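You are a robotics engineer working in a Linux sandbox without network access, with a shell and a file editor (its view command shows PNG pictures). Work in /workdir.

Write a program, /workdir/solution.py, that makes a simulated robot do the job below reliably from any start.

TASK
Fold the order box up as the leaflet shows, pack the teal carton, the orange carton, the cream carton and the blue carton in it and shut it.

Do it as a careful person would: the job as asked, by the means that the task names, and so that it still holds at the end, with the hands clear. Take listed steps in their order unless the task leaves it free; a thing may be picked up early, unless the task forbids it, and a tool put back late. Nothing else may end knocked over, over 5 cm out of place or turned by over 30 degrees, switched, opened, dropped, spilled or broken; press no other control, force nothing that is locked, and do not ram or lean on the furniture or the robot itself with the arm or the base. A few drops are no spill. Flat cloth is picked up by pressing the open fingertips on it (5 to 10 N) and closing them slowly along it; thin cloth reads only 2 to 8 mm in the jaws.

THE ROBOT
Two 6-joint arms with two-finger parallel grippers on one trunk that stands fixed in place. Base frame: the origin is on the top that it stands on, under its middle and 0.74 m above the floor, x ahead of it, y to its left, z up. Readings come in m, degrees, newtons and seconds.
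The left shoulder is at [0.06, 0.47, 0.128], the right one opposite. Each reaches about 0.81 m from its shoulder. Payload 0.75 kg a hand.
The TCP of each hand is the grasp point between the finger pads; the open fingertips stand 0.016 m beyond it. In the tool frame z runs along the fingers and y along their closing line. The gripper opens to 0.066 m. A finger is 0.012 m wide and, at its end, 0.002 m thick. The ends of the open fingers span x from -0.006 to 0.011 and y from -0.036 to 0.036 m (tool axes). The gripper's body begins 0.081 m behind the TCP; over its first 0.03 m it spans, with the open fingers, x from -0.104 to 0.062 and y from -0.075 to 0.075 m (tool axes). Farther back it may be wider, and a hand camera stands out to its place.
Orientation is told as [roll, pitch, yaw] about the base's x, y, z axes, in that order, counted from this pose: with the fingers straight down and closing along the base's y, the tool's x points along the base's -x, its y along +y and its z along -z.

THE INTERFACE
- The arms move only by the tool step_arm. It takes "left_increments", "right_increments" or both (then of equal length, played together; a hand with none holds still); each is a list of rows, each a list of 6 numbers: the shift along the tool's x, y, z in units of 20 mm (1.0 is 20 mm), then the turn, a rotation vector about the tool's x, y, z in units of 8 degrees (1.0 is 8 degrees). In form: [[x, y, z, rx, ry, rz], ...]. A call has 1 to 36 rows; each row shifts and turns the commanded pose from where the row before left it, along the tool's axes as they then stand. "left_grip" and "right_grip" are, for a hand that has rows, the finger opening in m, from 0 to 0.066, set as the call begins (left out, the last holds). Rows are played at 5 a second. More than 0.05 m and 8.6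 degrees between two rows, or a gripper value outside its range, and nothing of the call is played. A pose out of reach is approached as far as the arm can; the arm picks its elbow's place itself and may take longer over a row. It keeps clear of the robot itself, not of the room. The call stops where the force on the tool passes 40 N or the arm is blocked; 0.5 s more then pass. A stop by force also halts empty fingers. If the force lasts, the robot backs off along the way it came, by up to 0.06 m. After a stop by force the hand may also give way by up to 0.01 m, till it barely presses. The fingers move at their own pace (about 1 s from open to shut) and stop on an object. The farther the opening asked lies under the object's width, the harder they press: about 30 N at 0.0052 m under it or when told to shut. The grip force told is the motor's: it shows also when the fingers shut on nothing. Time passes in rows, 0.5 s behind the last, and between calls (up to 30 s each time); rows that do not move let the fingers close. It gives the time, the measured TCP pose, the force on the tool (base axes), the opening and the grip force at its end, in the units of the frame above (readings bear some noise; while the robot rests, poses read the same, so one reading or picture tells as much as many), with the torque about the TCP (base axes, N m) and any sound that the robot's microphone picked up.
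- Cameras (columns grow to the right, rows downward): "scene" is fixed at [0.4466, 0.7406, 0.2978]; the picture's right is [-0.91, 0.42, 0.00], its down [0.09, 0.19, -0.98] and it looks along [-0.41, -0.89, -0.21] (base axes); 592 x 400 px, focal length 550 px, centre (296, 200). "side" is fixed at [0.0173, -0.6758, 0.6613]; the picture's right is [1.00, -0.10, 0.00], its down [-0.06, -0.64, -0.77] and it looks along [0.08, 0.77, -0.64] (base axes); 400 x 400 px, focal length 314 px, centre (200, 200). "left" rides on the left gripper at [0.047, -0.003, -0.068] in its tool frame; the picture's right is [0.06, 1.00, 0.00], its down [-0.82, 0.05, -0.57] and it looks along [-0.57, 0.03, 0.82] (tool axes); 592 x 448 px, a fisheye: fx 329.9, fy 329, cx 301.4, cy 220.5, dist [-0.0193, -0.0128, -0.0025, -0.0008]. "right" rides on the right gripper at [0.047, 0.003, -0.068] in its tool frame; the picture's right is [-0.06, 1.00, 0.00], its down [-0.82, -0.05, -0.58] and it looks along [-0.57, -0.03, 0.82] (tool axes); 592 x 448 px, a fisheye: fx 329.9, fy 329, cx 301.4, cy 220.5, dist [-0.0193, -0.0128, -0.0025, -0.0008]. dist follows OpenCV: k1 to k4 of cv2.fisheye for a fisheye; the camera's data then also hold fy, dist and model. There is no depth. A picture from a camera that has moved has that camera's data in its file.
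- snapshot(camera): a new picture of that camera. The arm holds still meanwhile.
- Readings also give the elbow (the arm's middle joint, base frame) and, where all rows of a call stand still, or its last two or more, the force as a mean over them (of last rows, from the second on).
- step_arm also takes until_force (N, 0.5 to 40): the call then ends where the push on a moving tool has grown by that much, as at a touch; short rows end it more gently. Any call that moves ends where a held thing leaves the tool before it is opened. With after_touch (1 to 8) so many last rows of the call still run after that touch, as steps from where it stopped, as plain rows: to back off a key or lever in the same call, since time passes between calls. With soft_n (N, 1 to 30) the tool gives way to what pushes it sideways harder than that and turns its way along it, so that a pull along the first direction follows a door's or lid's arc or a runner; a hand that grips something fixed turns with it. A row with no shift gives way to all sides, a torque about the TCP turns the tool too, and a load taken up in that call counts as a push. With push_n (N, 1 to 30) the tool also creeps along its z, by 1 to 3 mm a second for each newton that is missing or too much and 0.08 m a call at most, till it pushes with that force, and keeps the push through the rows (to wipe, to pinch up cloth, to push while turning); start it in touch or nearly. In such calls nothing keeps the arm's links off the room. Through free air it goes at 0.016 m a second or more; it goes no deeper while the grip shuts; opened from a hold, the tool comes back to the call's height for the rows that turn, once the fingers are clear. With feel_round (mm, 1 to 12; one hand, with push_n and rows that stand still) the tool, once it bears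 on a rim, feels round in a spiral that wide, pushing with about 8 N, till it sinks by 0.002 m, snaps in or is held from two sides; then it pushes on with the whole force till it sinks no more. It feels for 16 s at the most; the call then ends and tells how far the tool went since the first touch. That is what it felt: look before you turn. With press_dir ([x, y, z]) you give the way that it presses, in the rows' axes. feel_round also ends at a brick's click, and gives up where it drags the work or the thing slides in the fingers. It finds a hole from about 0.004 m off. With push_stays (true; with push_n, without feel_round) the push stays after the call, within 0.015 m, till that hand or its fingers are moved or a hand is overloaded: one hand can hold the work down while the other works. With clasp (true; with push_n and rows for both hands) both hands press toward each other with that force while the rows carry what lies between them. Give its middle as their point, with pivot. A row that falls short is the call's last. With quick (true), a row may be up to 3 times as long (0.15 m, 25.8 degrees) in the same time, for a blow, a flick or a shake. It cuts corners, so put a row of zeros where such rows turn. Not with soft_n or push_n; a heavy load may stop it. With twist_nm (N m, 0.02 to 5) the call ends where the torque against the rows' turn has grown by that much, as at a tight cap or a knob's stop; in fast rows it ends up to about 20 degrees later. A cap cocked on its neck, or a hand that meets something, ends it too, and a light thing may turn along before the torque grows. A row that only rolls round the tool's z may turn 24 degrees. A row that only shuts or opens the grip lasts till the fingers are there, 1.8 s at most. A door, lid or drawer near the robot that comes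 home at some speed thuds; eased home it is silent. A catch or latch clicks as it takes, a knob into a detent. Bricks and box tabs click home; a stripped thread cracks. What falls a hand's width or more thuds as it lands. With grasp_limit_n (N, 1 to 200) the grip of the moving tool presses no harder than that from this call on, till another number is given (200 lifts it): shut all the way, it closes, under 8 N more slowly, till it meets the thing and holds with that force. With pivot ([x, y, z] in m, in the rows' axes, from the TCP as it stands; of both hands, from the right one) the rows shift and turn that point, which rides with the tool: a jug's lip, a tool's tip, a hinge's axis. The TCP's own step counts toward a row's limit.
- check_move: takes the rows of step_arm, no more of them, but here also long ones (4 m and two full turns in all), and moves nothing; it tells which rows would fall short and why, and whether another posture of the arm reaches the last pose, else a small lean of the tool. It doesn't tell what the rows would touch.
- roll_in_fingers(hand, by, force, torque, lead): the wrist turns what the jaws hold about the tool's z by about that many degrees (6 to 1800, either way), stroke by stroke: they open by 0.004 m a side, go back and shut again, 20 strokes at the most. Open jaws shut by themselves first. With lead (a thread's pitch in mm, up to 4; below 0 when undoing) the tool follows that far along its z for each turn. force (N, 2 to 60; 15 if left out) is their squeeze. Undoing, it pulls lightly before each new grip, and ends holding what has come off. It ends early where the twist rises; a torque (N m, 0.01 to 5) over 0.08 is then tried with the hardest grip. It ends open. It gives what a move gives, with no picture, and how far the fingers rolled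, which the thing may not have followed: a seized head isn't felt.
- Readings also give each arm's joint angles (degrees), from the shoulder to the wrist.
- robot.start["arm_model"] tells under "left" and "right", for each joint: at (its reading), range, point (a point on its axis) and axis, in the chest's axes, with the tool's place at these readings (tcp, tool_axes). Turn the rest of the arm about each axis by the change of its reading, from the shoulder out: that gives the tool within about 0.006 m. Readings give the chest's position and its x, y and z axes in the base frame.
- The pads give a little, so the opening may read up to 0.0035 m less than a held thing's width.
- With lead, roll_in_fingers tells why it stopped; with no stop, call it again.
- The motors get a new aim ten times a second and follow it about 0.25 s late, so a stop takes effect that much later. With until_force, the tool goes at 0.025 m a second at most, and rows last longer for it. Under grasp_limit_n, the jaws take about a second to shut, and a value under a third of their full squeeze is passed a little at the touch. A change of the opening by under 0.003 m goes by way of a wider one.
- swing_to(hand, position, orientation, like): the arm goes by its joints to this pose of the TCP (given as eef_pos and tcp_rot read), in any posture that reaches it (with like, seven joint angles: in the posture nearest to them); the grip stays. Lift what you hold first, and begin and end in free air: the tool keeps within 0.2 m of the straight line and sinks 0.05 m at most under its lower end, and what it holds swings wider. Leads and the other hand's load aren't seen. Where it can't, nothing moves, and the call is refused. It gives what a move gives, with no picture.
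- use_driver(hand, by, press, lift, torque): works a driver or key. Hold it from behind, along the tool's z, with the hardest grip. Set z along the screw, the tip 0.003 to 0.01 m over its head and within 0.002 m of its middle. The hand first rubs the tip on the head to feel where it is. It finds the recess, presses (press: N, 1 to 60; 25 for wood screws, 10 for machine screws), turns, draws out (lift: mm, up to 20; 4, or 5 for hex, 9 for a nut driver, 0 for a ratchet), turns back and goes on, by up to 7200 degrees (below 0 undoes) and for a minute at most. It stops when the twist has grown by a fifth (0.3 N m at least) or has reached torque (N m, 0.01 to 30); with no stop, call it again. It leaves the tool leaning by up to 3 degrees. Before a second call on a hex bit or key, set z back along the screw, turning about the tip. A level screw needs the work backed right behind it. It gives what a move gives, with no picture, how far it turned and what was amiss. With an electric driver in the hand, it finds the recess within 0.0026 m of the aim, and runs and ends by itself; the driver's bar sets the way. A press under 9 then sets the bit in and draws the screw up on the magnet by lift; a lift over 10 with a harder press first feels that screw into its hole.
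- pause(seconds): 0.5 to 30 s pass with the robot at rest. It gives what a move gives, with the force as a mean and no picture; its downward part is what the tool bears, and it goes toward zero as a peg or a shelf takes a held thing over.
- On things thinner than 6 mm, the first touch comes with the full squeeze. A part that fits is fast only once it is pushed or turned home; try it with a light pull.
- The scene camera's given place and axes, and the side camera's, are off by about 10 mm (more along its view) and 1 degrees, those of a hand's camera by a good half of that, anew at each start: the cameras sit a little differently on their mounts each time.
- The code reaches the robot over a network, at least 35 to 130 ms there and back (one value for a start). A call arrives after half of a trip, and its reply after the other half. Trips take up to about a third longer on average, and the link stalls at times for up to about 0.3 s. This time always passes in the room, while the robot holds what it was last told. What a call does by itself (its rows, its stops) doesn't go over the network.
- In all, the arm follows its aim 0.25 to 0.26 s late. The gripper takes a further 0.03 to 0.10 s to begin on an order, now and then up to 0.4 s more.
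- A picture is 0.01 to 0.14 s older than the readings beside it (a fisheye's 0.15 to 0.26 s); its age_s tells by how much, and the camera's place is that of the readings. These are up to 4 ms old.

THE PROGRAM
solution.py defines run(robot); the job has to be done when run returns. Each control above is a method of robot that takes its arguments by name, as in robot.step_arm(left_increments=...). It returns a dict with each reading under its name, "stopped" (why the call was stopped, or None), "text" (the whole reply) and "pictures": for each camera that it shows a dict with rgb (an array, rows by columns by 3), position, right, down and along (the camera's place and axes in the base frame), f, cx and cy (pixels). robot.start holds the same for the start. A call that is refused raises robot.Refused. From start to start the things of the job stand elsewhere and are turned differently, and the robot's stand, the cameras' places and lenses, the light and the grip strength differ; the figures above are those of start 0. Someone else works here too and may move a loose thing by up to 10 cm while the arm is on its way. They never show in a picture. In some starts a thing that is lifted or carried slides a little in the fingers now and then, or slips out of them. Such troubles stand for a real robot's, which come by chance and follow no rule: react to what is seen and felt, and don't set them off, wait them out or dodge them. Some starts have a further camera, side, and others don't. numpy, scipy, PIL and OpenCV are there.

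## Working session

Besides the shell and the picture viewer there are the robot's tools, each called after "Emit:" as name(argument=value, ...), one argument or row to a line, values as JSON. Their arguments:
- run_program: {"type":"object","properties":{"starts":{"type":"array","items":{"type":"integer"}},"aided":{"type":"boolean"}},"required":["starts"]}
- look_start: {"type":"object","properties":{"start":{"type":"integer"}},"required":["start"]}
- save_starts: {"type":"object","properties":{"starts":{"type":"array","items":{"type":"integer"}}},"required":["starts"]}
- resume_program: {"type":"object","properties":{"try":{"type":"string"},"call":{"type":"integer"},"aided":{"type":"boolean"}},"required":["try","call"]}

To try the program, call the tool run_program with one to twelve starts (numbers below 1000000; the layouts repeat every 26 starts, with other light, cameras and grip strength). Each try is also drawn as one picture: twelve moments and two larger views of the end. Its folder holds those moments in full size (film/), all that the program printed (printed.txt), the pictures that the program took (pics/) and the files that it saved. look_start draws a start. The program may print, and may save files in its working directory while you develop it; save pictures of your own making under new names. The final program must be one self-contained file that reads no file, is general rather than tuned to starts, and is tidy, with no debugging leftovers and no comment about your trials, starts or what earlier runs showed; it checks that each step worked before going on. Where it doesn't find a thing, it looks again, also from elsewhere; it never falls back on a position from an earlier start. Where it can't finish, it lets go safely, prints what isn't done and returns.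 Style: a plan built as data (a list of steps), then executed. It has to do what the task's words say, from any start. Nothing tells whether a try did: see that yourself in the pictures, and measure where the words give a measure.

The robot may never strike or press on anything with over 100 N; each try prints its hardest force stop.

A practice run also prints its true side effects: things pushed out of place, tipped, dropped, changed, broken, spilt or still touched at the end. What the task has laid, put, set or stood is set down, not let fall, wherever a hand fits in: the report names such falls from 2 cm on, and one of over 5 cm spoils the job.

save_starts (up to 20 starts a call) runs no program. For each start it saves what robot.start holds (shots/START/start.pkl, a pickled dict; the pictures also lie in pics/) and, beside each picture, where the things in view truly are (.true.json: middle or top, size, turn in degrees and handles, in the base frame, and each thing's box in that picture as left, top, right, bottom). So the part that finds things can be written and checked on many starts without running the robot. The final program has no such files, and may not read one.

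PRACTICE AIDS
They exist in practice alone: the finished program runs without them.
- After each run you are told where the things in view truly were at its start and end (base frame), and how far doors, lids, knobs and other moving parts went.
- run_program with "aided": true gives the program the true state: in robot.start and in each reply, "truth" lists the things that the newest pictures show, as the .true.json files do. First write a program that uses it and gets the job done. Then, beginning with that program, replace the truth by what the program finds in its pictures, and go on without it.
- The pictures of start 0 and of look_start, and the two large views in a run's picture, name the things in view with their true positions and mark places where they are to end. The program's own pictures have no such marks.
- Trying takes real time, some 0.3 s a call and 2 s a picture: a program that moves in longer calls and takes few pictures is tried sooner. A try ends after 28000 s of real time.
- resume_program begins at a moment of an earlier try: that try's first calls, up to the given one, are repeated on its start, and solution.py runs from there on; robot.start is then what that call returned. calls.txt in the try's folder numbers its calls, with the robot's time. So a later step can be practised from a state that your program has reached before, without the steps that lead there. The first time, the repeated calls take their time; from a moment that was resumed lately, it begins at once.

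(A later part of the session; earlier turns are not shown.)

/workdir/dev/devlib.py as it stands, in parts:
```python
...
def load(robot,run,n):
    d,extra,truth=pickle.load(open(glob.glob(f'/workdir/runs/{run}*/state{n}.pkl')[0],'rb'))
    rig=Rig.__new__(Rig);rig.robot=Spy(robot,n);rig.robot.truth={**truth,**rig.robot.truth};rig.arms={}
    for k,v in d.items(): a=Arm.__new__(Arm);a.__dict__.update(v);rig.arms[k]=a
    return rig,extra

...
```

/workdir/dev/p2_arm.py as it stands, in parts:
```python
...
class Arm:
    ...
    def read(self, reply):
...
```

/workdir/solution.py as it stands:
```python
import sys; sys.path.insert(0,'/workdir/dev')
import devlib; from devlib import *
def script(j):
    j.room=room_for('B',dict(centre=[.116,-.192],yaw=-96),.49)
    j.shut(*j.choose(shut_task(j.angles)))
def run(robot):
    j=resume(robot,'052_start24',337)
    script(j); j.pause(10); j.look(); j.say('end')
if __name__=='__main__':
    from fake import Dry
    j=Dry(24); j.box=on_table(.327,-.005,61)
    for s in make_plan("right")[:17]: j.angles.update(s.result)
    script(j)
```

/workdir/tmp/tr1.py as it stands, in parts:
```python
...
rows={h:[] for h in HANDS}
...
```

```bash
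cd /workdir; dev/pr.sh 053 | tail -40; cat dev/pr.sh tmp/ed.py; cat tmp/tr1.py; nproc; free -g
```

```text
   use room 20 l c0 [  0 229  74] z[ 0.  -0.8 -0.6] x[-1. -0. -0.] q5 40 || r c3 [  0 -77  35] z[ 0.3  0.7 -0.7] x[-1.   0.2 -0.2] q5 58
343 push l at[  2  74 146] e[ 1.8 -0.3 -1.5] F[ 7  8 -1] w0.0 g25.8 | r at[  1 -76  35] e[ 1.   1.1 -0.3] F[ 2 -1  4] w0.0 g18.7 box [0.329, -0.005, 0.002] 61.0 t0 llw=89 l=14 bw=81 rlw=95 lf=62
344 push l at[ 1 25 80] e[ 1.3  0.2 -2.5] F[5 8 3] w0.0 g25.6 | r at[  1 -76  35] e[ 1.2  1.2 -0.4] F[ 1 -1  4] w0.0 g18.1 box [0.329, -0.005, 0.002] 61.0 t0 llw=89 l=58 bw=90 rlw=95 lf=62
345 ready l at[ 1 25 79] e[ 1.1  0.2 -3.6] F[6 7 3] w0.0 g25.8 | r at[   1 -110   61] e[ 0.6  0.2 -5.5] F[ 7 -2  2] w0.0 g18.5 box [0.329, -0.005, 0.002] 61.0 t0 llw=89 l=59 bw=90 rlw=95 lf=62
346 ready l at[ 1 23 75] e[ 0.9  1.  -3.9] F[4 8 2] w0.0 g26.1 | r at[   0 -109   65] e[-0.4  0.8 -6.2] F[-1  0 -6] w0.0 g19.4 box [0.329, -0.005, 0.002] 61.0 t0 llw=89? l=64 bw=90 rlw=95 lf=62
347 tuck l at[ 1 23 75] e[ 1.3  0.9 -4.2] F[5 8 2] w0.0 g25.8 | r at[  2 -89  66] e[ 1.5  3.  -4.5] F[14 -5 -2] w0.0 g17.7 box [0.329, -0.005, 0.002] 61.0 t0 llw=89? l=64 bw=90 rlw=95 lf=62
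348 tuck l at[ 1 23 76] e[ 0.6  0.9 -2.8] F[4 9 6] w0.0 g25.9 | r at[ -1 -77  64] e[-0.6 -3.8 -1.5] F[-7  0 -1] w0.0 g18.1 box [0.329, -0.006, 0.002] 61.0 t0 llw=89? l=63 bw=90 rlw=95 lf=78
349 tuck l at[ 0 23 77] e[ 0.2  0.5 -1.7] F[4 8 6] w0.0 g25.8 | r at[ -3 -49  60] e[-3.1  8.1 -3.4] F[-10   1  -1] w0.0 g18.5 box [0.33, -0.007, 0.002] 60.0 t0 llw=89? l=61 bw=90 rlw=95 lf=118
350 tuck 69 l at[ 0 22 74] e[-0.1  1.  -0.4] F[ 5 11  9] w0.0 g25.8 | r at[ -3 -48  61] e[-3.   9.1 -2.7] F[-11   2  -3] w0.0 g18.5 box [0.33, -0.007, 0.002] 60.0 t0 llw=89? l=64 bw=90 rlw=95 lf=122
351 tuck 74 l at[ 0 21 73] e[-0.1  1.7  2.2] F[ 5 11 11] w0.0 g25.6 | r at[ -3 -51  60] e[-3.2  6.3 -3.5] F[-11   1  -2] w0.0 g18.4 box [0.33, -0.007, 0.002] 60.0 t0 llw=89? l=67 bw=90 rlw=95 lf=120
352 tuck 79 l at[ 0 19 66] e[-0.2  1.3  0.2] F[5 9 9] w0.0 g25.7 | r at[ -2 -58  60] e[-2.1  5.3 -3.6] F[-13   2  -3] w0.0 g18.2 box [0.33, -0.007, 0.002] 60.0 t0 llw=89? l=75 bw=90 rlw=95 lf=114
353 out l at[ 0 20 59] e[-0.1  2.6 -6.1] F[4 6 4] w0.0 g25.9 | r at[ -1 -99  67] e[-0.7 -1.2 -0.4] F[-12   6   0] w0.0 g18.7 box [0.33, -0.007, 0.002] 60.0 t0 llw=89? l=85 bw=87 rlw=95 lf=92
354 push 85 l at[ 1 20 52] e[ 1.5  3.8 -8.5] F[3 6 5] w0.0 g25.5 box [0.33, -0.007, 0.002] 60.0 t0 llw=89? l=93 bw=87 rlw=94 lf=87
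355 push 90 l at[ 1 20 49] e[ 1.4  3.7 -6.7] F[5 9 9] w0.0 g26.1 box [0.33, -0.007, 0.002] 60.0 t0 llw=89? l=95 bw=88 rlw=94 lf=85
356 push 90 l at[ 1 20 49] e[ 1.2  4.2 -7.2] F[-5 -2 17] w0.0 g25.6 box [0.33, -0.007, 0.001] 60.0 t0 llw=89? l=95 bw=88 rlw=94 lf=85
358 ease l at[ 3 15 61] e[ 3.3 -0.9 -6.4] F[-2 -2 -6] w0.0 g25.9 box [0.33, -0.007, 0.002] 60.0 t0 llw=89? l=95 bw=88 rlw=94 lf=84
359 ease l at[  1  77 138] e[ 0.7  0.6 -7.3] F[-3 -3 -2] w0.0 g25.9 box [0.33, -0.007, 0.002] 60.0 t0 llw=89? l=95 bw=88 rlw=94 lf=84
## 363 end box [0.33, -0.007, 0.002] 60.0 t0 llw=89? l=95 bw=88 rlw=94 lf=84
#!/bin/bash
cat /workdir/runs/$1*/printed.txt | sed -e 's/ lbe=[0-9?]*//; s/ rbe=[0-9?]*//; s/ lfe=[0-9?]*//; s/ rfe=[0-9?]*//; s/ ls=[0-9?]*//; s/ rs=[0-9?]*//; s/ fw=[0-9?]*//; s/ wt=[0-9?]*//; s/ iw=[0-9?]*//' | cut -c1-230
def sub(f,a,b):
    s=open(f).read(); assert s.count(a)==1,(f,a,s.count(a)); open(f,'w').write(s.replace(a,b))
def between(f,a,b,new):
    s=open(f).read(); i=s.index(a); j=s.index(b,i) if b else len(s); open(f,'w').write(s[:i]+new+s[j:])
import sys; sys.path.insert(0,'/workdir/dev')
import devlib; from devlib import *
s=pickle.load(open('shots/24/start.pkl','rb'));A={h:Arm(h,s) for h in HANDS}
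rows={h:[] for h in HANDS}
for r in ('041','046','048','052','053'):
    try: L=pickle.load(open(f'runs/{r}_start24/log.pkl','rb'))
    except Exception as e: print(r,e);continue
    kind={int(l.split()[0]):l.split()[-1] for l in open(f'runs/{r}_start24/calls.txt') if l[0].isdigit()}
    for (n0,p),(n,d) in zip(L,L[1:]):
        for h in HANDS:
            if np.abs(d[h]['qc']-p[h]['qc']).max()>.05 and not np.any(d[h]['push']):
                z=A[h].chain(d[h]['q'])[0].p[2]
                if kind.get(n)=='swing_to' or z>.09: rows[h].append((kind.get(n)=='swing_to',d[h]['way'],d[h]['qc']-d[h]['q'],A[h].weight_torque(d[h]['q']),d[h]['qc']-p[h]['qc'],d[h]['e']))
import matplotlib; matplotlib.use('Agg'); import matplotlib.pyplot as plt
f,ax=plt.subplots(2,6,figsize=(18,8))
for k,h in enumerate(HANDS):
    sw,way,be,tq,dq,e=(np.array(c) for c in zip(*rows[h]));be=np.degrees(be);print(h,len(sw),sw.sum(),'err rms',np.sqrt((e**2).mean(0))*1e3,e.mean(0)*1e3)
    for i in range(6):
        x=tq[:,i] if i in(1,2,3,4) else np.degrees(dq[:,i])
        for s_,m in((1,'o'),(0,'x')): ax[k,i].scatter(x[sw==s_],be[sw==s_,i],c=np.where(way[sw==s_,i]>0,'r','b'),marker=m)
        ax[k,i].grid()
plt.tight_layout();plt.savefig('tmp/a.png',dpi=90)
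2
               total        used        free      shared  buff/cache   available
Mem:               3           0           3           0           0           3
Swap:              0           0           0
```

```bash
cd /workdir; cat tmp/cal5.py; ls runs | tail -30; ls runs/052_start24 | head -60; du -sh runs
```

```text
import sys; sys.path.insert(0,'/workdir/tmp')
from cal1 import *
np.set_printoptions(precision=2)
for n in (0,4,6):
    S,arms,box=pickle.load(open(f'runs/047_start{n}/survey.pkl','rb'))
    for h in HANDS:
        ds=[d for c,p,d,t in S if c==h];a=mk(ds[0])
        tool,ax,pt=a.chain(np.zeros(6))
        print(n,h,'pts',(pt*1e3).round(1).tolist(),'tcp',tool.p*1e3);print('    ax',ax.round(4).tolist())
        for d in ds:
            q=np.radians(np.array(d['angles'])[JOINTS]);c=a.chain(q)[0];print('   ',(d['reading'].p-c.p)*1e3,np.degrees(log_rot(d['reading'].R@c.R.T)),np.degrees(d['q']-q)*2)
029_start24
030_start24
031_start24
032_start24
033_start24
034_start24
035_start24
036_start24
037_start24
038_start24
039_start24
040_start24
041_start24
042_start24
043_start24
044_start24
045_start24
046_start24
047_start0
047_start1
047_start2
047_start3
047_start4
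047_start6
048_start24
049_start24
050_start24
051_start24
052_start24
053_start24
calls.txt
film
film.png
log.pkl
pics
printed.txt
solution.py
state242.pkl
state258.pkl
state281.pkl
state292.pkl
state305.pkl
state316.pkl
state327.pkl
state337.pkl
state358.pkl
view227.pkl
view242.pkl
view245.pkl
view258.pkl
view265.pkl
view267.pkl
view281.pkl
view287.pkl
view292.pkl
view295.pkl
view302.pkl
view305.pkl
view307.pkl
view313.pkl
view316.pkl
view318.pkl
view324.pkl
view327.pkl
view329.pkl
view334.pkl
view337.pkl
view340.pkl
view358.pkl
view360.pkl
view361.pkl
612M	runs
```

```bash
cd /workdir; python3 - <<'E'
s=open('tmp/tr1.py').read()
s=s[:s.index('import matplotlib')]+'''
for k,h in enumerate(HANDS):
    sw,way,be,tq,dq,e=(np.array(c) for c in zip(*rows[h]));be=np.degrees(be);print(h,len(sw),sw.sum(),'err rms',np.sqrt((e**2).mean(0))*1e3,e.mean(0)*1e3)
    print(' swing e',np.sqrt((e[sw]**2).mean(0))*1e3,e[sw].mean(0)*1e3,' rows e',np.sqrt((e[~sw]**2).mean(0))*1e3,e[~sw].mean(0)*1e3)
    for i in range(6):
      for name,m in (('swing',sw),('rows',~sw)):
        X=np.c_[way[m,i],np.ones(m.sum()),tq[m,i],way[m,i]*np.abs(tq[m,i])]
        c=np.linalg.lstsq(np.r_[X,np.eye(4)*.3],np.r_[be[m,i],0,0,0,0],rcond=None)[0]
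        c2=np.linalg.lstsq(np.r_[X[:,:3],np.eye(3)*.3],np.r_[be[m,i],0,0,0],rcond=None)[0]
        print('  j',i+1,name,c,'rms %.2f'%np.std(be[m,i]-X@c),c2,'rms %.2f'%np.std(be[m,i]-X[:,:3]@c2),'tq %.1f..%.1f'%(tq[m,i].min(),tq[m,i].max()))
'''
open('tmp/tr1.py','w').write(s)
E
python3 tmp/tr1.py
```

```text
left 45 13 err rms [43.57 38.48 30.63] [ -7.07   0.14 -10.76]
 swing e [81.02 71.56 56.49] [-24.02  -1.57 -27.05]  rows e [1.61 1.31 4.77] [-0.18  0.84 -4.14]
  j 1 swing [-0.58 -3.25  0.    0.  ] rms 25.10 [-0.58 -3.25  0.  ] rms 25.10 tq 0.0..0.0
  j 1 rows [ 0.29 -0.06  0.    0.  ] rms 0.20 [ 0.29 -0.06  0.  ] rms 0.20 tq 0.0..0.0
  j 2 swing [-4.62  4.62 -1.96  1.96] rms 9.87 [-4.61  4.61 -3.92] rms 9.87 tq 2.3..7.4
  j 2 rows [ 0.36 -0.27 -0.1   0.05] rms 0.16 [ 0.69  0.03 -0.15] rms 0.16 tq 2.4..9.2
  j 3 swing [ 1.79  1.36 -0.92 -0.3 ] rms 5.27 [ 0.72  1.74 -1.02] rms 5.28 tq 2.8..3.9
  j 3 rows [-0.42  0.41 -0.26  0.29] rms 0.25 [ 0.69  1.11 -0.43] rms 0.25 tq 2.9..4.1
  j 4 swing [ 0.06  1.68 13.94 -9.18] rms 9.86 [-1.51  2.14 16.26] rms 10.02 tq -0.3..0.6
  j 4 rows [ 0.05  0.02 -0.02 -0.21] rms 0.20 [ 0.04  0.01 -0.19] rms 0.20 tq -0.5..0.5
  j 5 swing [-5.19  0.85 -5.17 14.58] rms 9.62 [ -3.54   1.39 -12.65] rms 9.75 tq -0.4..0.2
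  j 5 rows [0.11 0.06 0.11 0.24] rms 0.25 [0.15 0.06 0.06] rms 0.25 tq -0.4..0.3
  j 6 swing [ -3.22  -4.    33.08 -34.11] rms 31.46 [-3.85 -3.94 34.13] rms 31.72 tq 0.0..0.1
  j 6 rows [ 0.26 -0.01 -0.07  0.69] rms 0.25 [ 0.28 -0.01 -0.1 ] rms 0.26 tq -0.0..0.1
right 29 16 err rms [69.83 51.05 23.61] [ 18.98  15.6  -12.95]
 swing e [94.   68.72 31.38] [ 33.8   28.89 -19.59]  rows e [1.96 1.75 5.61] [ 0.74 -0.77 -4.78]
  j 1 swing [-2.39  1.33  0.    0.  ] rms 9.96 [-2.39  1.33  0.  ] rms 9.96 tq 0.0..0.0
  j 1 rows [ 0.07 -0.08  0.    0.  ] rms 0.17 [ 0.07 -0.08  0.  ] rms 0.17 tq 0.0..0.0
  j 2 swing [-4.4   4.77 -2.57  1.79] rms 12.60 [10.42 19.11 -4.25] rms 12.61 tq 2.2..9.0
  j 2 rows [ 0.19 -0.19 -0.13  0.06] rms 0.25 [ 0.73  0.31 -0.19] rms 0.25 tq 2.3..9.5
  j 3 swing [ 21.68 -23.02   8.84  -8.53] rms 16.96 [-11.51 -19.89   8.11] rms 17.27 tq 3.6..4.1
  j 3 rows [ 0.28 -0.32 -0.14 -0.01] rms 0.39 [ 0.23 -0.34 -0.14] rms 0.39 tq 3.6..4.3
  j 4 swing [-0.26 -0.2  -0.09  0.2 ] rms 0.60 [-0.26 -0.2  -0.26] rms 0.60 tq -0.7..0.2
  j 4 rows [ 0.06  0.05 -0.45  0.25] rms 0.27 [ 0.13  0.04 -0.5 ] rms 0.28 tq -0.7..0.1
  j 5 swing [ -2.66   5.03 -14.28  -7.74] rms 4.32 [ -3.88   5.22 -14.86] rms 4.40 tq -0.2..0.3
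  j 5 rows [ 0.09  0.15  0.22 -0.35] rms 0.31 [0.05 0.13 0.07] rms 0.31 tq -0.2..0.4
  j 6 swing [-0.5   0.6   0.97 -0.46] rms 3.04 [-0.5   0.6   0.98] rms 3.04 tq -0.0..0.1
  j 6 rows [ 0.31 -0.09 -0.56  0.14] rms 0.30 [ 0.32 -0.09 -0.57] rms 0.30 tq -0.1..0.1
```

```bash
cd /workdir; cat tmp/cal1.py tmp/cal3.py tmp/cal4.py; cat dev/layouts.py; cat runs/047_start0/solution.py
```

```text
import sys; sys.path.insert(0,'/workdir/dev')
import devlib; from devlib import *
def mk(d):
    a=Arm.__new__(Arm);a.__dict__.update(d);return a
def loadS(n):
    S,arms,box=pickle.load(open(f'runs/047_start{n}/survey.pkl','rb'))
    A={}
    V=[]
    for cam,pic,d,tr in S:
        if cam not in A: A[cam]=mk(d);A[cam].errors=A[cam].errors*0
        a=A[cam];a.q,a.way,a.width=d['q'],d['way'],d['width'];V.append(View(pic,a))
    return V,list(A.values()),box,S
if __name__=='__main__':
  for n in (0,2,3,4,6):
    V,arms,box,S0=loadS(n);S=[];tips={a:[] for a in arms}
    for rnd,vs in enumerate((V[:2],V)):
        S=[]
        for v in vs:
            f=fit_flat(v,box);tp=fingertips_in_camera(v)
            if tp is not None: tips[v.arm].append(tp)
            if f: S.append((v,0,*f))
            else: print('nofit',V.index(v),getattr(v,'share',0))
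        (box,),res=calibrate(arms,S,{a:np.median(tips[a],0) for a in arms if tips[a]},[box])
    t=[t for t in S0[-1][3].values()] if isinstance(S0[-1][3],dict) else S0[-1][3]
    print(n,box.p*1e3,box.yaw,[(x['centre'],x['yaw']) for x in t if x['name']=='order box'])
    for a in arms:
        print(a.name,'err',np.degrees(a.errors[:6]),a.errors[6:9]*1e3,np.degrees(a.errors[9:12]),np.degrees(a.errors[12:18]),np.degrees(a.errors[18:]))
        for (v,_,cam,info),r in zip(S,res):
            if v.arm is a:
                m=box.inv()@v.camera();tipe=(m@a.mount().inv()@Pose(TIP)).p-(cam@a.mount().inv()@Pose(TIP)).p
                print('   ',f'{v.share:.2f}',np.round((m.p-cam.p)*1e3,1),np.degrees(log_rot(m.R@cam.R.T)),'tip',np.round(tipe*1e3,1),'r',np.abs(r).max().round(1),v.way.astype(int),np.degrees(v.q).round(),v.torque.round(2))
import sys; sys.path.insert(0,'/workdir/tmp')
from cal1 import *
D=pickle.load(open('tmp/cal.pkl','rb'))
r=np.radians
def feats(v,names,PT):
    lo=np.tanh(v.torque/PT);q=v.q
    F=dict(off=np.ones(6),flex=v.torque,play=lo-v.way*(1-lo**2),way=-v.way,load=lo,gain=q-r([65,0,110,0,60,-20]),sin=np.sin(q),cos=np.cos(q),sin2=np.sin(2*q),cos2=np.cos(2*q))
    return np.array([F[n] for n in names])
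def evidence(spec,PT=PLAY_TORQUE,floor=(.0005,.12),geo=0,show=False,jit=None):
    names=list(spec);sp=np.array([r(np.ones(6)*spec[n]) for n in names]);tot=0;out=[]
    for n,(arms,S,tips,box) in D.items():
        k=sp.size+6+9;N=2*k+3;J=[];y=[];Cs=[]
        for v,_,cam,info in S:
            a=v.arm;i=arms.index(a);q=v.q+a.deviation(v.torque,v.way,a.errors);tool,ax,pt=a.chain(q);c=tool@a.mount();m=box.inv()@c;B=box.R.T
            Jq=np.vstack([B@np.cross(ax,c.p-pt).T,B@ax.T])
            Jm=np.zeros((6,6));Jm[:3,:3]=B@tool.R;Jm[3:,3:]=B@tool.R
            e=np.r_[cam.p-m.p,log_rot(cam.R@m.R.T)]+Jq@(q-v.q)+Jm@a.errors[6:12]
            row=np.zeros((6,N));F=feats(v,names,PT)*sp
            row[:,i*k:i*k+sp.size]=np.hstack([Jq*f for f in F]);row[:,i*k+sp.size:i*k+sp.size+6]=Jm*np.r_[[.005]*3,r([.7]*3)]
            G=np.zeros((6,9));G[:3,:3]=B*.002*geo;G[:3,3]=B@(pt[2]-pt[1])*.003*geo;G[:3,4]=B@(pt[4]-pt[2])*.003*geo;G[:3,5]=B@tool.R[:,2]*.001*geo
            for j in range(2): w=np.eye(3)[j]*.003*geo;G[:,6+j]=np.r_[B@np.cross(w,c.p-pt[0]),B@w]
            row[:,i*k+sp.size+6:(i+1)*k]=G
            row[0,-3]=row[1,-2]=.05;row[:2,-1]=np.array([-m.p[1],m.p[0]])*.1;row[5,-1]=.1
            C=.5*np.linalg.inv(info)+np.diag(np.r_[[floor[0]]*3,r([floor[1]]*3)]**2)
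            if jit is not None: C=C+Jq@np.diag(r(jit)**2)@Jq.T
            J.append(row);y.append(e);Cs.append(C)
        for i,a in enumerate(arms):
            row=np.zeros((3,N));p=a.nominal_mount.R@tips[a]
            row[:,i*k+sp.size:i*k+sp.size+3]=np.eye(3)*.005;row[:,i*k+sp.size+3:i*k+sp.size+6]=np.cross(np.eye(3),p).T*r(.7)
            J.append(row);y.append(TIP+[0,0,.0003]-a.nominal_mount@tips[a]);Cs.append(np.eye(3)*.0004**2)
        from scipy.linalg import block_diag
        J=np.vstack(J);y=np.concatenate(y);K=J@J.T+block_diag(*Cs);al=np.linalg.solve(K,y)
        e=.5*(y@al+np.linalg.slogdet(K*1e6)[1]);tot+=e;out.append(round(e))
        if show:
            x=J.T@al
            for i in range(2):
                print(n,i,*(f'{nm}{np.degrees(c)}' for nm,c in zip(names,x[i*k:i*k+sp.size].reshape(-1,6)*sp)))
    return round(tot,1),out
off=[1,1,1,2,2,2];flex=[.01,.08,.15,.6,.5,.1];play=[.2,.05,.05,.3,.3,.3]
if __name__=='__main__':
    print('base',evidence(dict(off=off,flex=flex,play=play)))
    print('way',evidence(dict(off=off,flex=flex,way=play)))
    print('way+load',evidence(dict(off=off,flex=flex,way=play,load=play)))
    for g in (.3,1): print('gain',g,evidence(dict(off=off,flex=flex,play=play,gain=g)))
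    for g in (.3,1): print('sin',g,evidence(dict(off=off,flex=flex,play=play,sin=g,cos=g)))
    for g in (.1,.3): print('sin2',g,evidence(dict(off=off,flex=flex,play=play,sin2=g,cos2=g)))
    print('geo',evidence(dict(off=off,flex=flex,play=play),geo=1))
    print('noplay',evidence(dict(off=off,flex=flex)))
    for j in (.1,.2,.3): print('jit',j,evidence(dict(off=off,flex=flex,play=play),jit=np.array([.3,0,0,1,1,1])*j,floor=(.0003,.05)))
import sys; sys.path.insert(0,'/workdir/tmp')
from cal3 import *
b=dict(off=off,flex=flex,way=play)
print('geo',evidence(b,geo=1),evidence(b,geo=2))
print('gain',evidence({**b,'gain':.3},geo=1))
print('sin',evidence({**b,'sin':.3,'cos':.3},geo=1))
print('sin2',evidence({**b,'sin2':.2,'cos2':.2},geo=1))
print('floor',evidence(b,geo=1,floor=(.0003,.06)),evidence({**b,'sin':.3,'cos':.3},geo=1,floor=(.0003,.06)))
print('noflex',evidence(dict(off=off,way=play),geo=1))
evidence({**b,'way':.4,'sin':.3,'cos':.3},geo=1,show=True,floor=(.0003,.06))
import sys,json,glob; sys.path.insert(0,'/workdir/dev')
from devlib import *
def truth(n):
    T={}
    for f in glob.glob(f'/workdir/shots/{n}/pics/*.true.json'):
        d=json.load(open(f))
        for t in (d if isinstance(d,list) else d.get('things',d)): T[t['name']]=t
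    if 'picking tray' not in T:
        C=[T[c+' carton'] for c in('teal','orange','cream','blue')];T['picking tray']=dict(centre=np.mean([c['centre'] for c in C],0).tolist(),yaw=C[0]['yaw']-3,size=[.17,.2,.012])
    return T
if __name__=='__main__':
    tiles=[]
    for n in range(26):
        T=truth(n);im=np.full((300,260,3),255,np.uint8)
        px=lambda p:np.round(np.c_[130-np.asarray(p)[:,1]*260,200-np.asarray(p)[:,0]*260]).astype(np.int32)
        b=T['order box'];B=on_table(*b['centre'][:2],b['yaw'])
        for *_,o in PANELS.values(): cv2.polylines(im,[px(B@np.c_[o,o[:,0]*0])],True,(0,0,0))
        s=f"{n} box {b['centre'][:2]} {b['yaw']}"
        for k,t in T.items():
            if k.startswith('order box'): continue
            if 'size' in t and 'centre' in t:
                P=on_table(*t['centre'][:2],t.get('yaw',0));c=np.array([[-1,-1,0],[1,-1,0],[1,1,0],[-1,1,0]])*np.array(t['size'])/2
                cv2.polylines(im,[px(P@c)],True,(200,0,0))
                if 'carton' not in k: s+=f" | {k} {t['centre'][:2]} {t.get('yaw')}"
        for c,r in(((0,0),.046),((.06,.47),.12),((.06,-.47),.12)): cv2.circle(im,tuple(int(v) for v in px([c])[0]),int(r*260),(0,0,255))
        cv2.putText(im,str(n),(5,15),0,.5,(0,0,0));cv2.rectangle(im,(0,0),(259,299),(200,200,200));tiles.append(im);print(s)
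    tiles+=[tiles[0]*0]*2
    cv2.imwrite('/workdir/tmp/a.png',np.vstack([np.hstack(tiles[i:i+7]) for i in range(0,28,7)]))
import sys,time; sys.path.insert(0,'/workdir/dev')
import devlib; from devlib import *
exec(open('/workdir/dev/survey0.py').read())
def run(robot):
    t=time.time();print('begin',time.strftime('%X'))
    rig=Rig(Spy(robot))
    pic=rig.picture;K=[]
    def picture(c):
        p=pic(c);K.append((c,p,copy.deepcopy(rig.arms[c].__dict__),dict(rig.robot.truth)));return p
    rig.picture=picture
    box=survey(rig)
    pickle.dump((K,{n:a.__dict__ for n,a in rig.arms.items()},box),open('survey.pkl','wb'))
    dump(rig,box)
    print('end',time.strftime('%X'),time.time()-t)
```

```bash
cd /workdir; python3 - <<'E'
import pickle,json,glob
for n in range(0,26):
    s=pickle.load(open(f'shots/{n}/start.pkl','rb'))
    print(n,s['left_eef_pos'],s['left_tcp_rot'],s['right_eef_pos'],s['right_tcp_rot'],list(s['pictures']),[round(x,2) for x in s['pictures']['scene']['position']])
d=json.load(open('shots/0/pics/000_side.true.json'))
for t in (d if isinstance(d,list) else d.get('things',d)):
    if t['name'] in('order box','picking tray','teal carton') : print(t)
E
sed -n 1,12p runs/047_start1/printed.txt | cut -c1-250
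```

```text
0 [0.3041, 0.2874, 0.2916] [0.6, 0.9, -0.1] [0.3515, -0.0235, 0.2047] [-0.7, 0.5, 0.4] ['scene', 'right', 'left', 'side'] [np.float64(0.45), np.float64(0.74), np.float64(0.3)]
1 [0.2809, 0.3847, 0.3248] [0.4, 0.9, 0.1] [0.3946, -0.4691, 0.2022] [-0.1, 1.1, -0.1] ['scene', 'right', 'left', 'side'] [np.float64(0.95), np.float64(0.9), np.float64(0.46)]
2 [0.3959, 0.4709, 0.246] [0.0, 1.1, -0.1] [0.4061, -0.425, 0.2532] [-0.1, 1.2, 0.0] ['scene', 'right', 'left', 'side'] [np.float64(-0.75), np.float64(-0.76), np.float64(0.66)]
3 [0.3963, 0.4706, 0.2616] [0.0, 1.0, -0.2] [0.3213, -0.3965, 0.2687] [-0.2, 0.9, -0.1] ['scene', 'right', 'left', 'side'] [np.float64(-0.49), np.float64(-0.53), np.float64(0.4)]
4 [0.3807, 0.4388, 0.2745] [0.1, 1.2, 0.0] [0.3947, -0.4699, 0.2019] [0.1, 1.1, -0.3] ['scene', 'right', 'left', 'side'] [np.float64(0.26), np.float64(0.94), np.float64(0.39)]
5 [0.3132, 0.2774, 0.321] [0.6, 0.9, -0.2] [0.2874, -0.0085, 0.2025] [-1.2, 0.7, 0.5] ['scene', 'right', 'left', 'side'] [np.float64(0.67), np.float64(1.04), np.float64(0.49)]
6 [0.3946, 0.4708, 0.2021] [0.0, 1.1, -0.2] [0.275, -0.3967, 0.3275] [-0.2, 0.9, 0.2] ['scene', 'right', 'left', 'side'] [np.float64(-0.28), np.float64(0.75), np.float64(0.52)]
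7 [0.3963, 0.4713, 0.2768] [0.0, 1.1, 0.0] [0.3669, -0.4164, 0.2839] [-0.3, 1.1, 0.0] ['scene', 'right', 'left', 'side'] [np.float64(-0.54), np.float64(1.0), np.float64(0.66)]
8 [0.3583, 0.3207, 0.2947] [0.6, 1.0, -0.1] [0.3518, -0.0202, 0.1999] [-1.2, 0.9, 0.5] ['scene', 'right', 'left', 'side'] [np.float64(0.69), np.float64(0.99), np.float64(0.56)]
9 [0.2874, -0.0118, 0.2022] [1.3, 0.7, -0.5] [0.2727, -0.3571, 0.2586] [-0.5, 0.9, 0.1] ['scene', 'right', 'left', 'side'] [np.float64(0.46), np.float64(-0.88), np.float64(0.36)]
10 [0.3958, 0.4684, 0.2571] [0.1, 1.1, 0.0] [0.3031, -0.4187, 0.2646] [-0.2, 0.9, 0.0] ['scene', 'right', 'left', 'side'] [np.float64(0.28), np.float64(0.94), np.float64(0.41)]
11 [0.2872, -0.0059, 0.2033] [1.2, 0.6, -0.5] [0.279, -0.3693, 0.3242] [-0.3, 0.9, 0.1] ['scene', 'right', 'left', 'side'] [np.float64(0.02), np.float64(0.76), np.float64(0.52)]
12 [0.3143, 0.4832, 0.2442] [0.0, 1.0, 0.0] [0.3947, -0.4695, 0.2022] [-0.1, 1.1, 0.4] ['scene', 'right', 'left', 'side'] [np.float64(0.74), np.float64(0.7), np.float64(0.49)]
13 [0.3949, 0.4233, 0.2682] [0.3, 1.1, -0.1] [0.2867, 0.0018, 0.2029] [-1.2, 0.6, 0.6] ['scene', 'right', 'left', 'side'] [np.float64(0.59), np.float64(0.05), np.float64(1.35)]
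14 [0.3948, 0.4688, 0.2018] [0.1, 1.1, 0.0] [0.2742, -0.3726, 0.3142] [-0.3, 0.9, 0.0] ['scene', 'right', 'left', 'side'] [np.float64(-0.35), np.float64(0.76), np.float64(0.46)]
15 [0.3945, 0.4691, 0.2017] [0.1, 1.2, -0.2] [0.3221, -0.4101, 0.3033] [-0.3, 1.0, 0.0] ['scene', 'right', 'left', 'side'] [np.float64(-0.38), np.float64(0.77), np.float64(0.38)]
16 [0.4246, 0.397, 0.233] [0.3, 1.1, 0.0] [0.3948, -0.4704, 0.2022] [0.0, 1.1, 0.2] ['scene', 'right', 'left', 'side'] [np.float64(1.16), np.float64(0.6), np.float64(0.64)]
17 [0.3147, 0.483, 0.2355] [0.2, 1.0, 0.0] [0.2865, 0.0116, 0.203] [-1.1, 0.6, 0.5] ['scene', 'right', 'left', 'side'] [np.float64(0.79), np.float64(0.7), np.float64(0.47)]
18 [0.3495, 0.0417, 0.2239] [1.1, 0.8, -0.4] [0.277, -0.3141, 0.3372] [-0.6, 0.8, 0.1] ['scene', 'right', 'left', 'side'] [np.float64(-0.39), np.float64(-0.66), np.float64(0.46)]
19 [0.3964, 0.4714, 0.2805] [0.0, 1.1, 0.0] [0.2575, -0.377, 0.287] [-0.5, 0.7, -0.1] ['scene', 'right', 'left', 'side'] [np.float64(-0.48), np.float64(-0.66), np.float64(0.46)]
20 [0.2891, 0.3981, 0.2736] [0.4, 0.8, -0.1] [0.3944, -0.4693, 0.2018] [-0.1, 1.2, 0.5] ['scene', 'right', 'left', 'side'] [np.float64(0.72), np.float64(0.64), np.float64(0.46)]
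21 [0.2692, 0.3637, 0.2935] [0.4, 0.8, -0.1] [0.3948, -0.4702, 0.2024] [-0.1, 1.1, 0.1] ['scene', 'right', 'left', 'side'] [np.float64(0.43), np.float64(0.81), np.float64(0.37)]
22 [0.3946, 0.469, 0.2024] [0.1, 1.1, -0.6] [0.313, -0.4837, 0.3139] [0.1, 0.9, 0.0] ['scene', 'right', 'left', 'side'] [np.float64(-0.66), np.float64(0.47), np.float64(0.32)]
23 [0.2868, 0.3403, 0.3207] [0.5, 0.7, 0.0] [0.2875, 0.0054, 0.2032] [-1.1, 0.7, 0.5] ['scene', 'right', 'left', 'side'] [np.float64(0.54), np.float64(0.77), np.float64(0.3)]
24 [0.3946, 0.4684, 0.2019] [0.1, 1.1, -0.1] [0.3859, -0.4635, 0.3053] [-0.1, 1.1, 0.0] ['scene', 'right', 'left', 'side'] [np.float64(-0.48), np.float64(-0.64), np.float64(0.48)]
25 [0.3357, 0.414, 0.2729] [0.2, 1.1, -0.1] [0.3949, -0.4692, 0.2023] [-0.1, 1.1, 0.4] ['scene', 'right', 'left', 'side'] [np.float64(0.76), np.float64(0.62), np.float64(0.43)]
{'name': 'order box', 'centre': [0.152, -0.13, 0.002], 'size': [0.193, 0.143, 0.003], 'yaw': 92.0, 'tilt': 0, 'foot_top_z': [0.0, 0.003], 'box': [202, 224, 270, 285]}
{'name': 'teal carton', 'centre': [0.178, 0.16, 0.014], 'size': [0.058, 0.042, 0.02], 'yaw': 96.0, 'tilt': 0, 'foot_top_z': [0.004, 0.024], 'box': [218, 175, 234, 191]}
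{'name': 'picking tray', 'centre': [0.128, 0.198, 0.006], 'size': [0.17, 0.2, 0.012], 'yaw': 93.0, 'tilt': 0, 'foot_top_z': [0.0, 0.012], 'box': [179, 163, 243, 198]}
begin 11:35:20
blank [ 166. -108.    0.] 108.0 box [0.17, -0.095, 0.002] 110.0 t0  0.47070703399999997
6 cal l at[151  49  99] e[ 0.9 -1.2 -1.4] F[12 -5 -3] w66.1 g0.1 | r at[-151   51  100] e[-1.1  0.7 -0.1] F[0 0 4] w66.1 g0.0 box [0.17, -0.095, 0.002] 110.0 t0 
9 cal l at[171  29  57] e[ 1.1 -0.6 -2.7] F[-10   2  -1] w66.1 g0.1 | r at[-171   30   59] e[-1.1 -0.  -1.5] F[ 1 -3  3] w66.1 g0.1 box [0.17, -0.095, 0.002] 110.0 t0 
12 cal l at[162  39  98] e[ 1.7 -0.5 -1.7] F[ 1  0 -6] w66.1 g0.1 | r at[-161   40  100] e[-1.1 -0.1  0.3] F[-1  0 -4] w66.1 g0.0 box [0.17, -0.095, 0.002] 110.0 t0 
15 cal l at[149  -1  99] e[-0.5 -0.6 -0.5] F[11 -1 -4] w66.1 g0.2 | r at[-152    0   99] e[-1.5 -0.5 -1. ] F[-3  7 -2] w66.1 g0.1 box [0.17, -0.095, 0.002] 110.0 t0 
18 cal l at[160  81  99] e[ 0.2  1.5 -1.1] F[-10   5   0] w66.1 g0.0 | r at[-160   79  101] e[ 0.  -1.3  0.6] F[ 3 -5  0] w66.1 g0.1 box [0.17, -0.095, 0.002] 110.0 t0 
  !! 21 ["left hand out of reach, approached as far as the arm can: row 5 (row 5: the arm would meet the robot's body; short by 0.002 m and 5.0 degrees)"]
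Traceback (most recent call last):
```

```bash
cd /workdir; cat dev/tops.py dev/mont.py; ls runs/047_start0 runs/047_start0/pics
```

```text
import sys,json,glob,pickle; sys.path.insert(0,'/workdir/dev')
from layouts import *
def top(pic,xs,ys):
    G=np.stack([*np.meshgrid(xs,ys,indexing='ij'),np.zeros((len(xs),len(ys)))],-1)-np.array(pic['position'])
    c=G@np.array([pic['right'],pic['down'],pic['along']]).T
    px=(c[...,:2]/np.maximum(c[...,2:],1e-3)*pic['f']+[pic['cx'],pic['cy']]).astype(np.float32)
    return cv2.remap(np.asarray(pic['rgb'])[...,::-1].copy(),px[...,0],px[...,1],cv2.INTER_LINEAR)
xs=np.arange(.7,-.4,-.004);ys=np.arange(.5,-.5,-.004);tiles=[]
for n in map(int,sys.argv[2:]):
    S=pickle.load(open(f'/workdir/shots/{n}/start.pkl','rb'));P=S['pictures']
    if sys.argv[1] not in P: continue
    im=top(P[sys.argv[1]],xs,ys)
    for x in np.arange(-.3,.7,.1): r=int((.7-x)/.004);im[r,::6]=(0,255,255);cv2.putText(im,f'{x:.1f}',(0,r),0,.3,(0,255,255))
    im[::6,125]=(0,255,255)
    cv2.putText(im,str(n),(200,15),0,.5,(0,255,0));tiles.append(im)
print(len(tiles))
while len(tiles)%6: tiles.append(tiles[0]*0)
cv2.imwrite('/workdir/tmp/a.png',np.vstack([np.hstack(tiles[i:i+6]) for i in range(0,len(tiles),6)]))
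import sys,glob,cv2,numpy as np
# mont.py run cols sel...   sel: python slice over non-start pictures
run=glob.glob(f'/workdir/runs/{sys.argv[1]}*')[0];cols=int(sys.argv[2]);f=[x for x in sorted(glob.glob(run+'/pics/*.png'),key=lambda x:int(x.split('/')[-1].split('_')[0])) if '/000_' not in x]
sel=sys.argv[3] if len(sys.argv)>3 else ':'
f=[f[int(i)] for i in sel.split(',')] if ':' not in sel else eval(f'f[{sel}]')
sc=float(sys.argv[4]) if len(sys.argv)>4 else 1
g=[]
for x in f:
    im=cv2.imread(x)
    if 'left' in x.split('/')[-1] or 'right' in x.split('/')[-1]: im=im[::-1,::-1]
    c=np.zeros((448,592,3),np.uint8);c[:im.shape[0],:im.shape[1]]=im;c=cv2.resize(c,None,fx=sc,fy=sc,interpolation=cv2.INTER_AREA if sc<1 else cv2.INTER_CUBIC);cv2.putText(c,x.split('/')[-1][:-4],(5,15),0,.5,(0,255,255));g.append(c)
while len(g)%cols: g.append(g[0]*0)
cv2.imwrite('/workdir/tmp/a.png',np.vstack([np.hstack(g[i:i+cols]) for i in range(0,len(g),cols)]));print(len(f))
runs/047_start0:
calls.txt
film
film.png
log.pkl
pics
printed.txt
solution.py
state23.pkl
survey.pkl

runs/047_start0/pics:
000_left.json
000_left.png
000_right.json
000_right.png
000_scene.json
000_scene.png
000_side.json
000_side.png
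005_left.json
005_left.png
006_right.json
006_right.png
008_left.json
008_left.png
009_right.json
009_right.png
012_left.json
012_left.png
013_right.json
013_right.png
015_left.json
015_left.png
016_right.json
016_right.png
019_left.json
019_left.png
020_right.json
020_right.png
022_left.json
022_left.png
023_right.json
023_right.png
026_left.json
026_left.png
027_right.json
027_right.png
```

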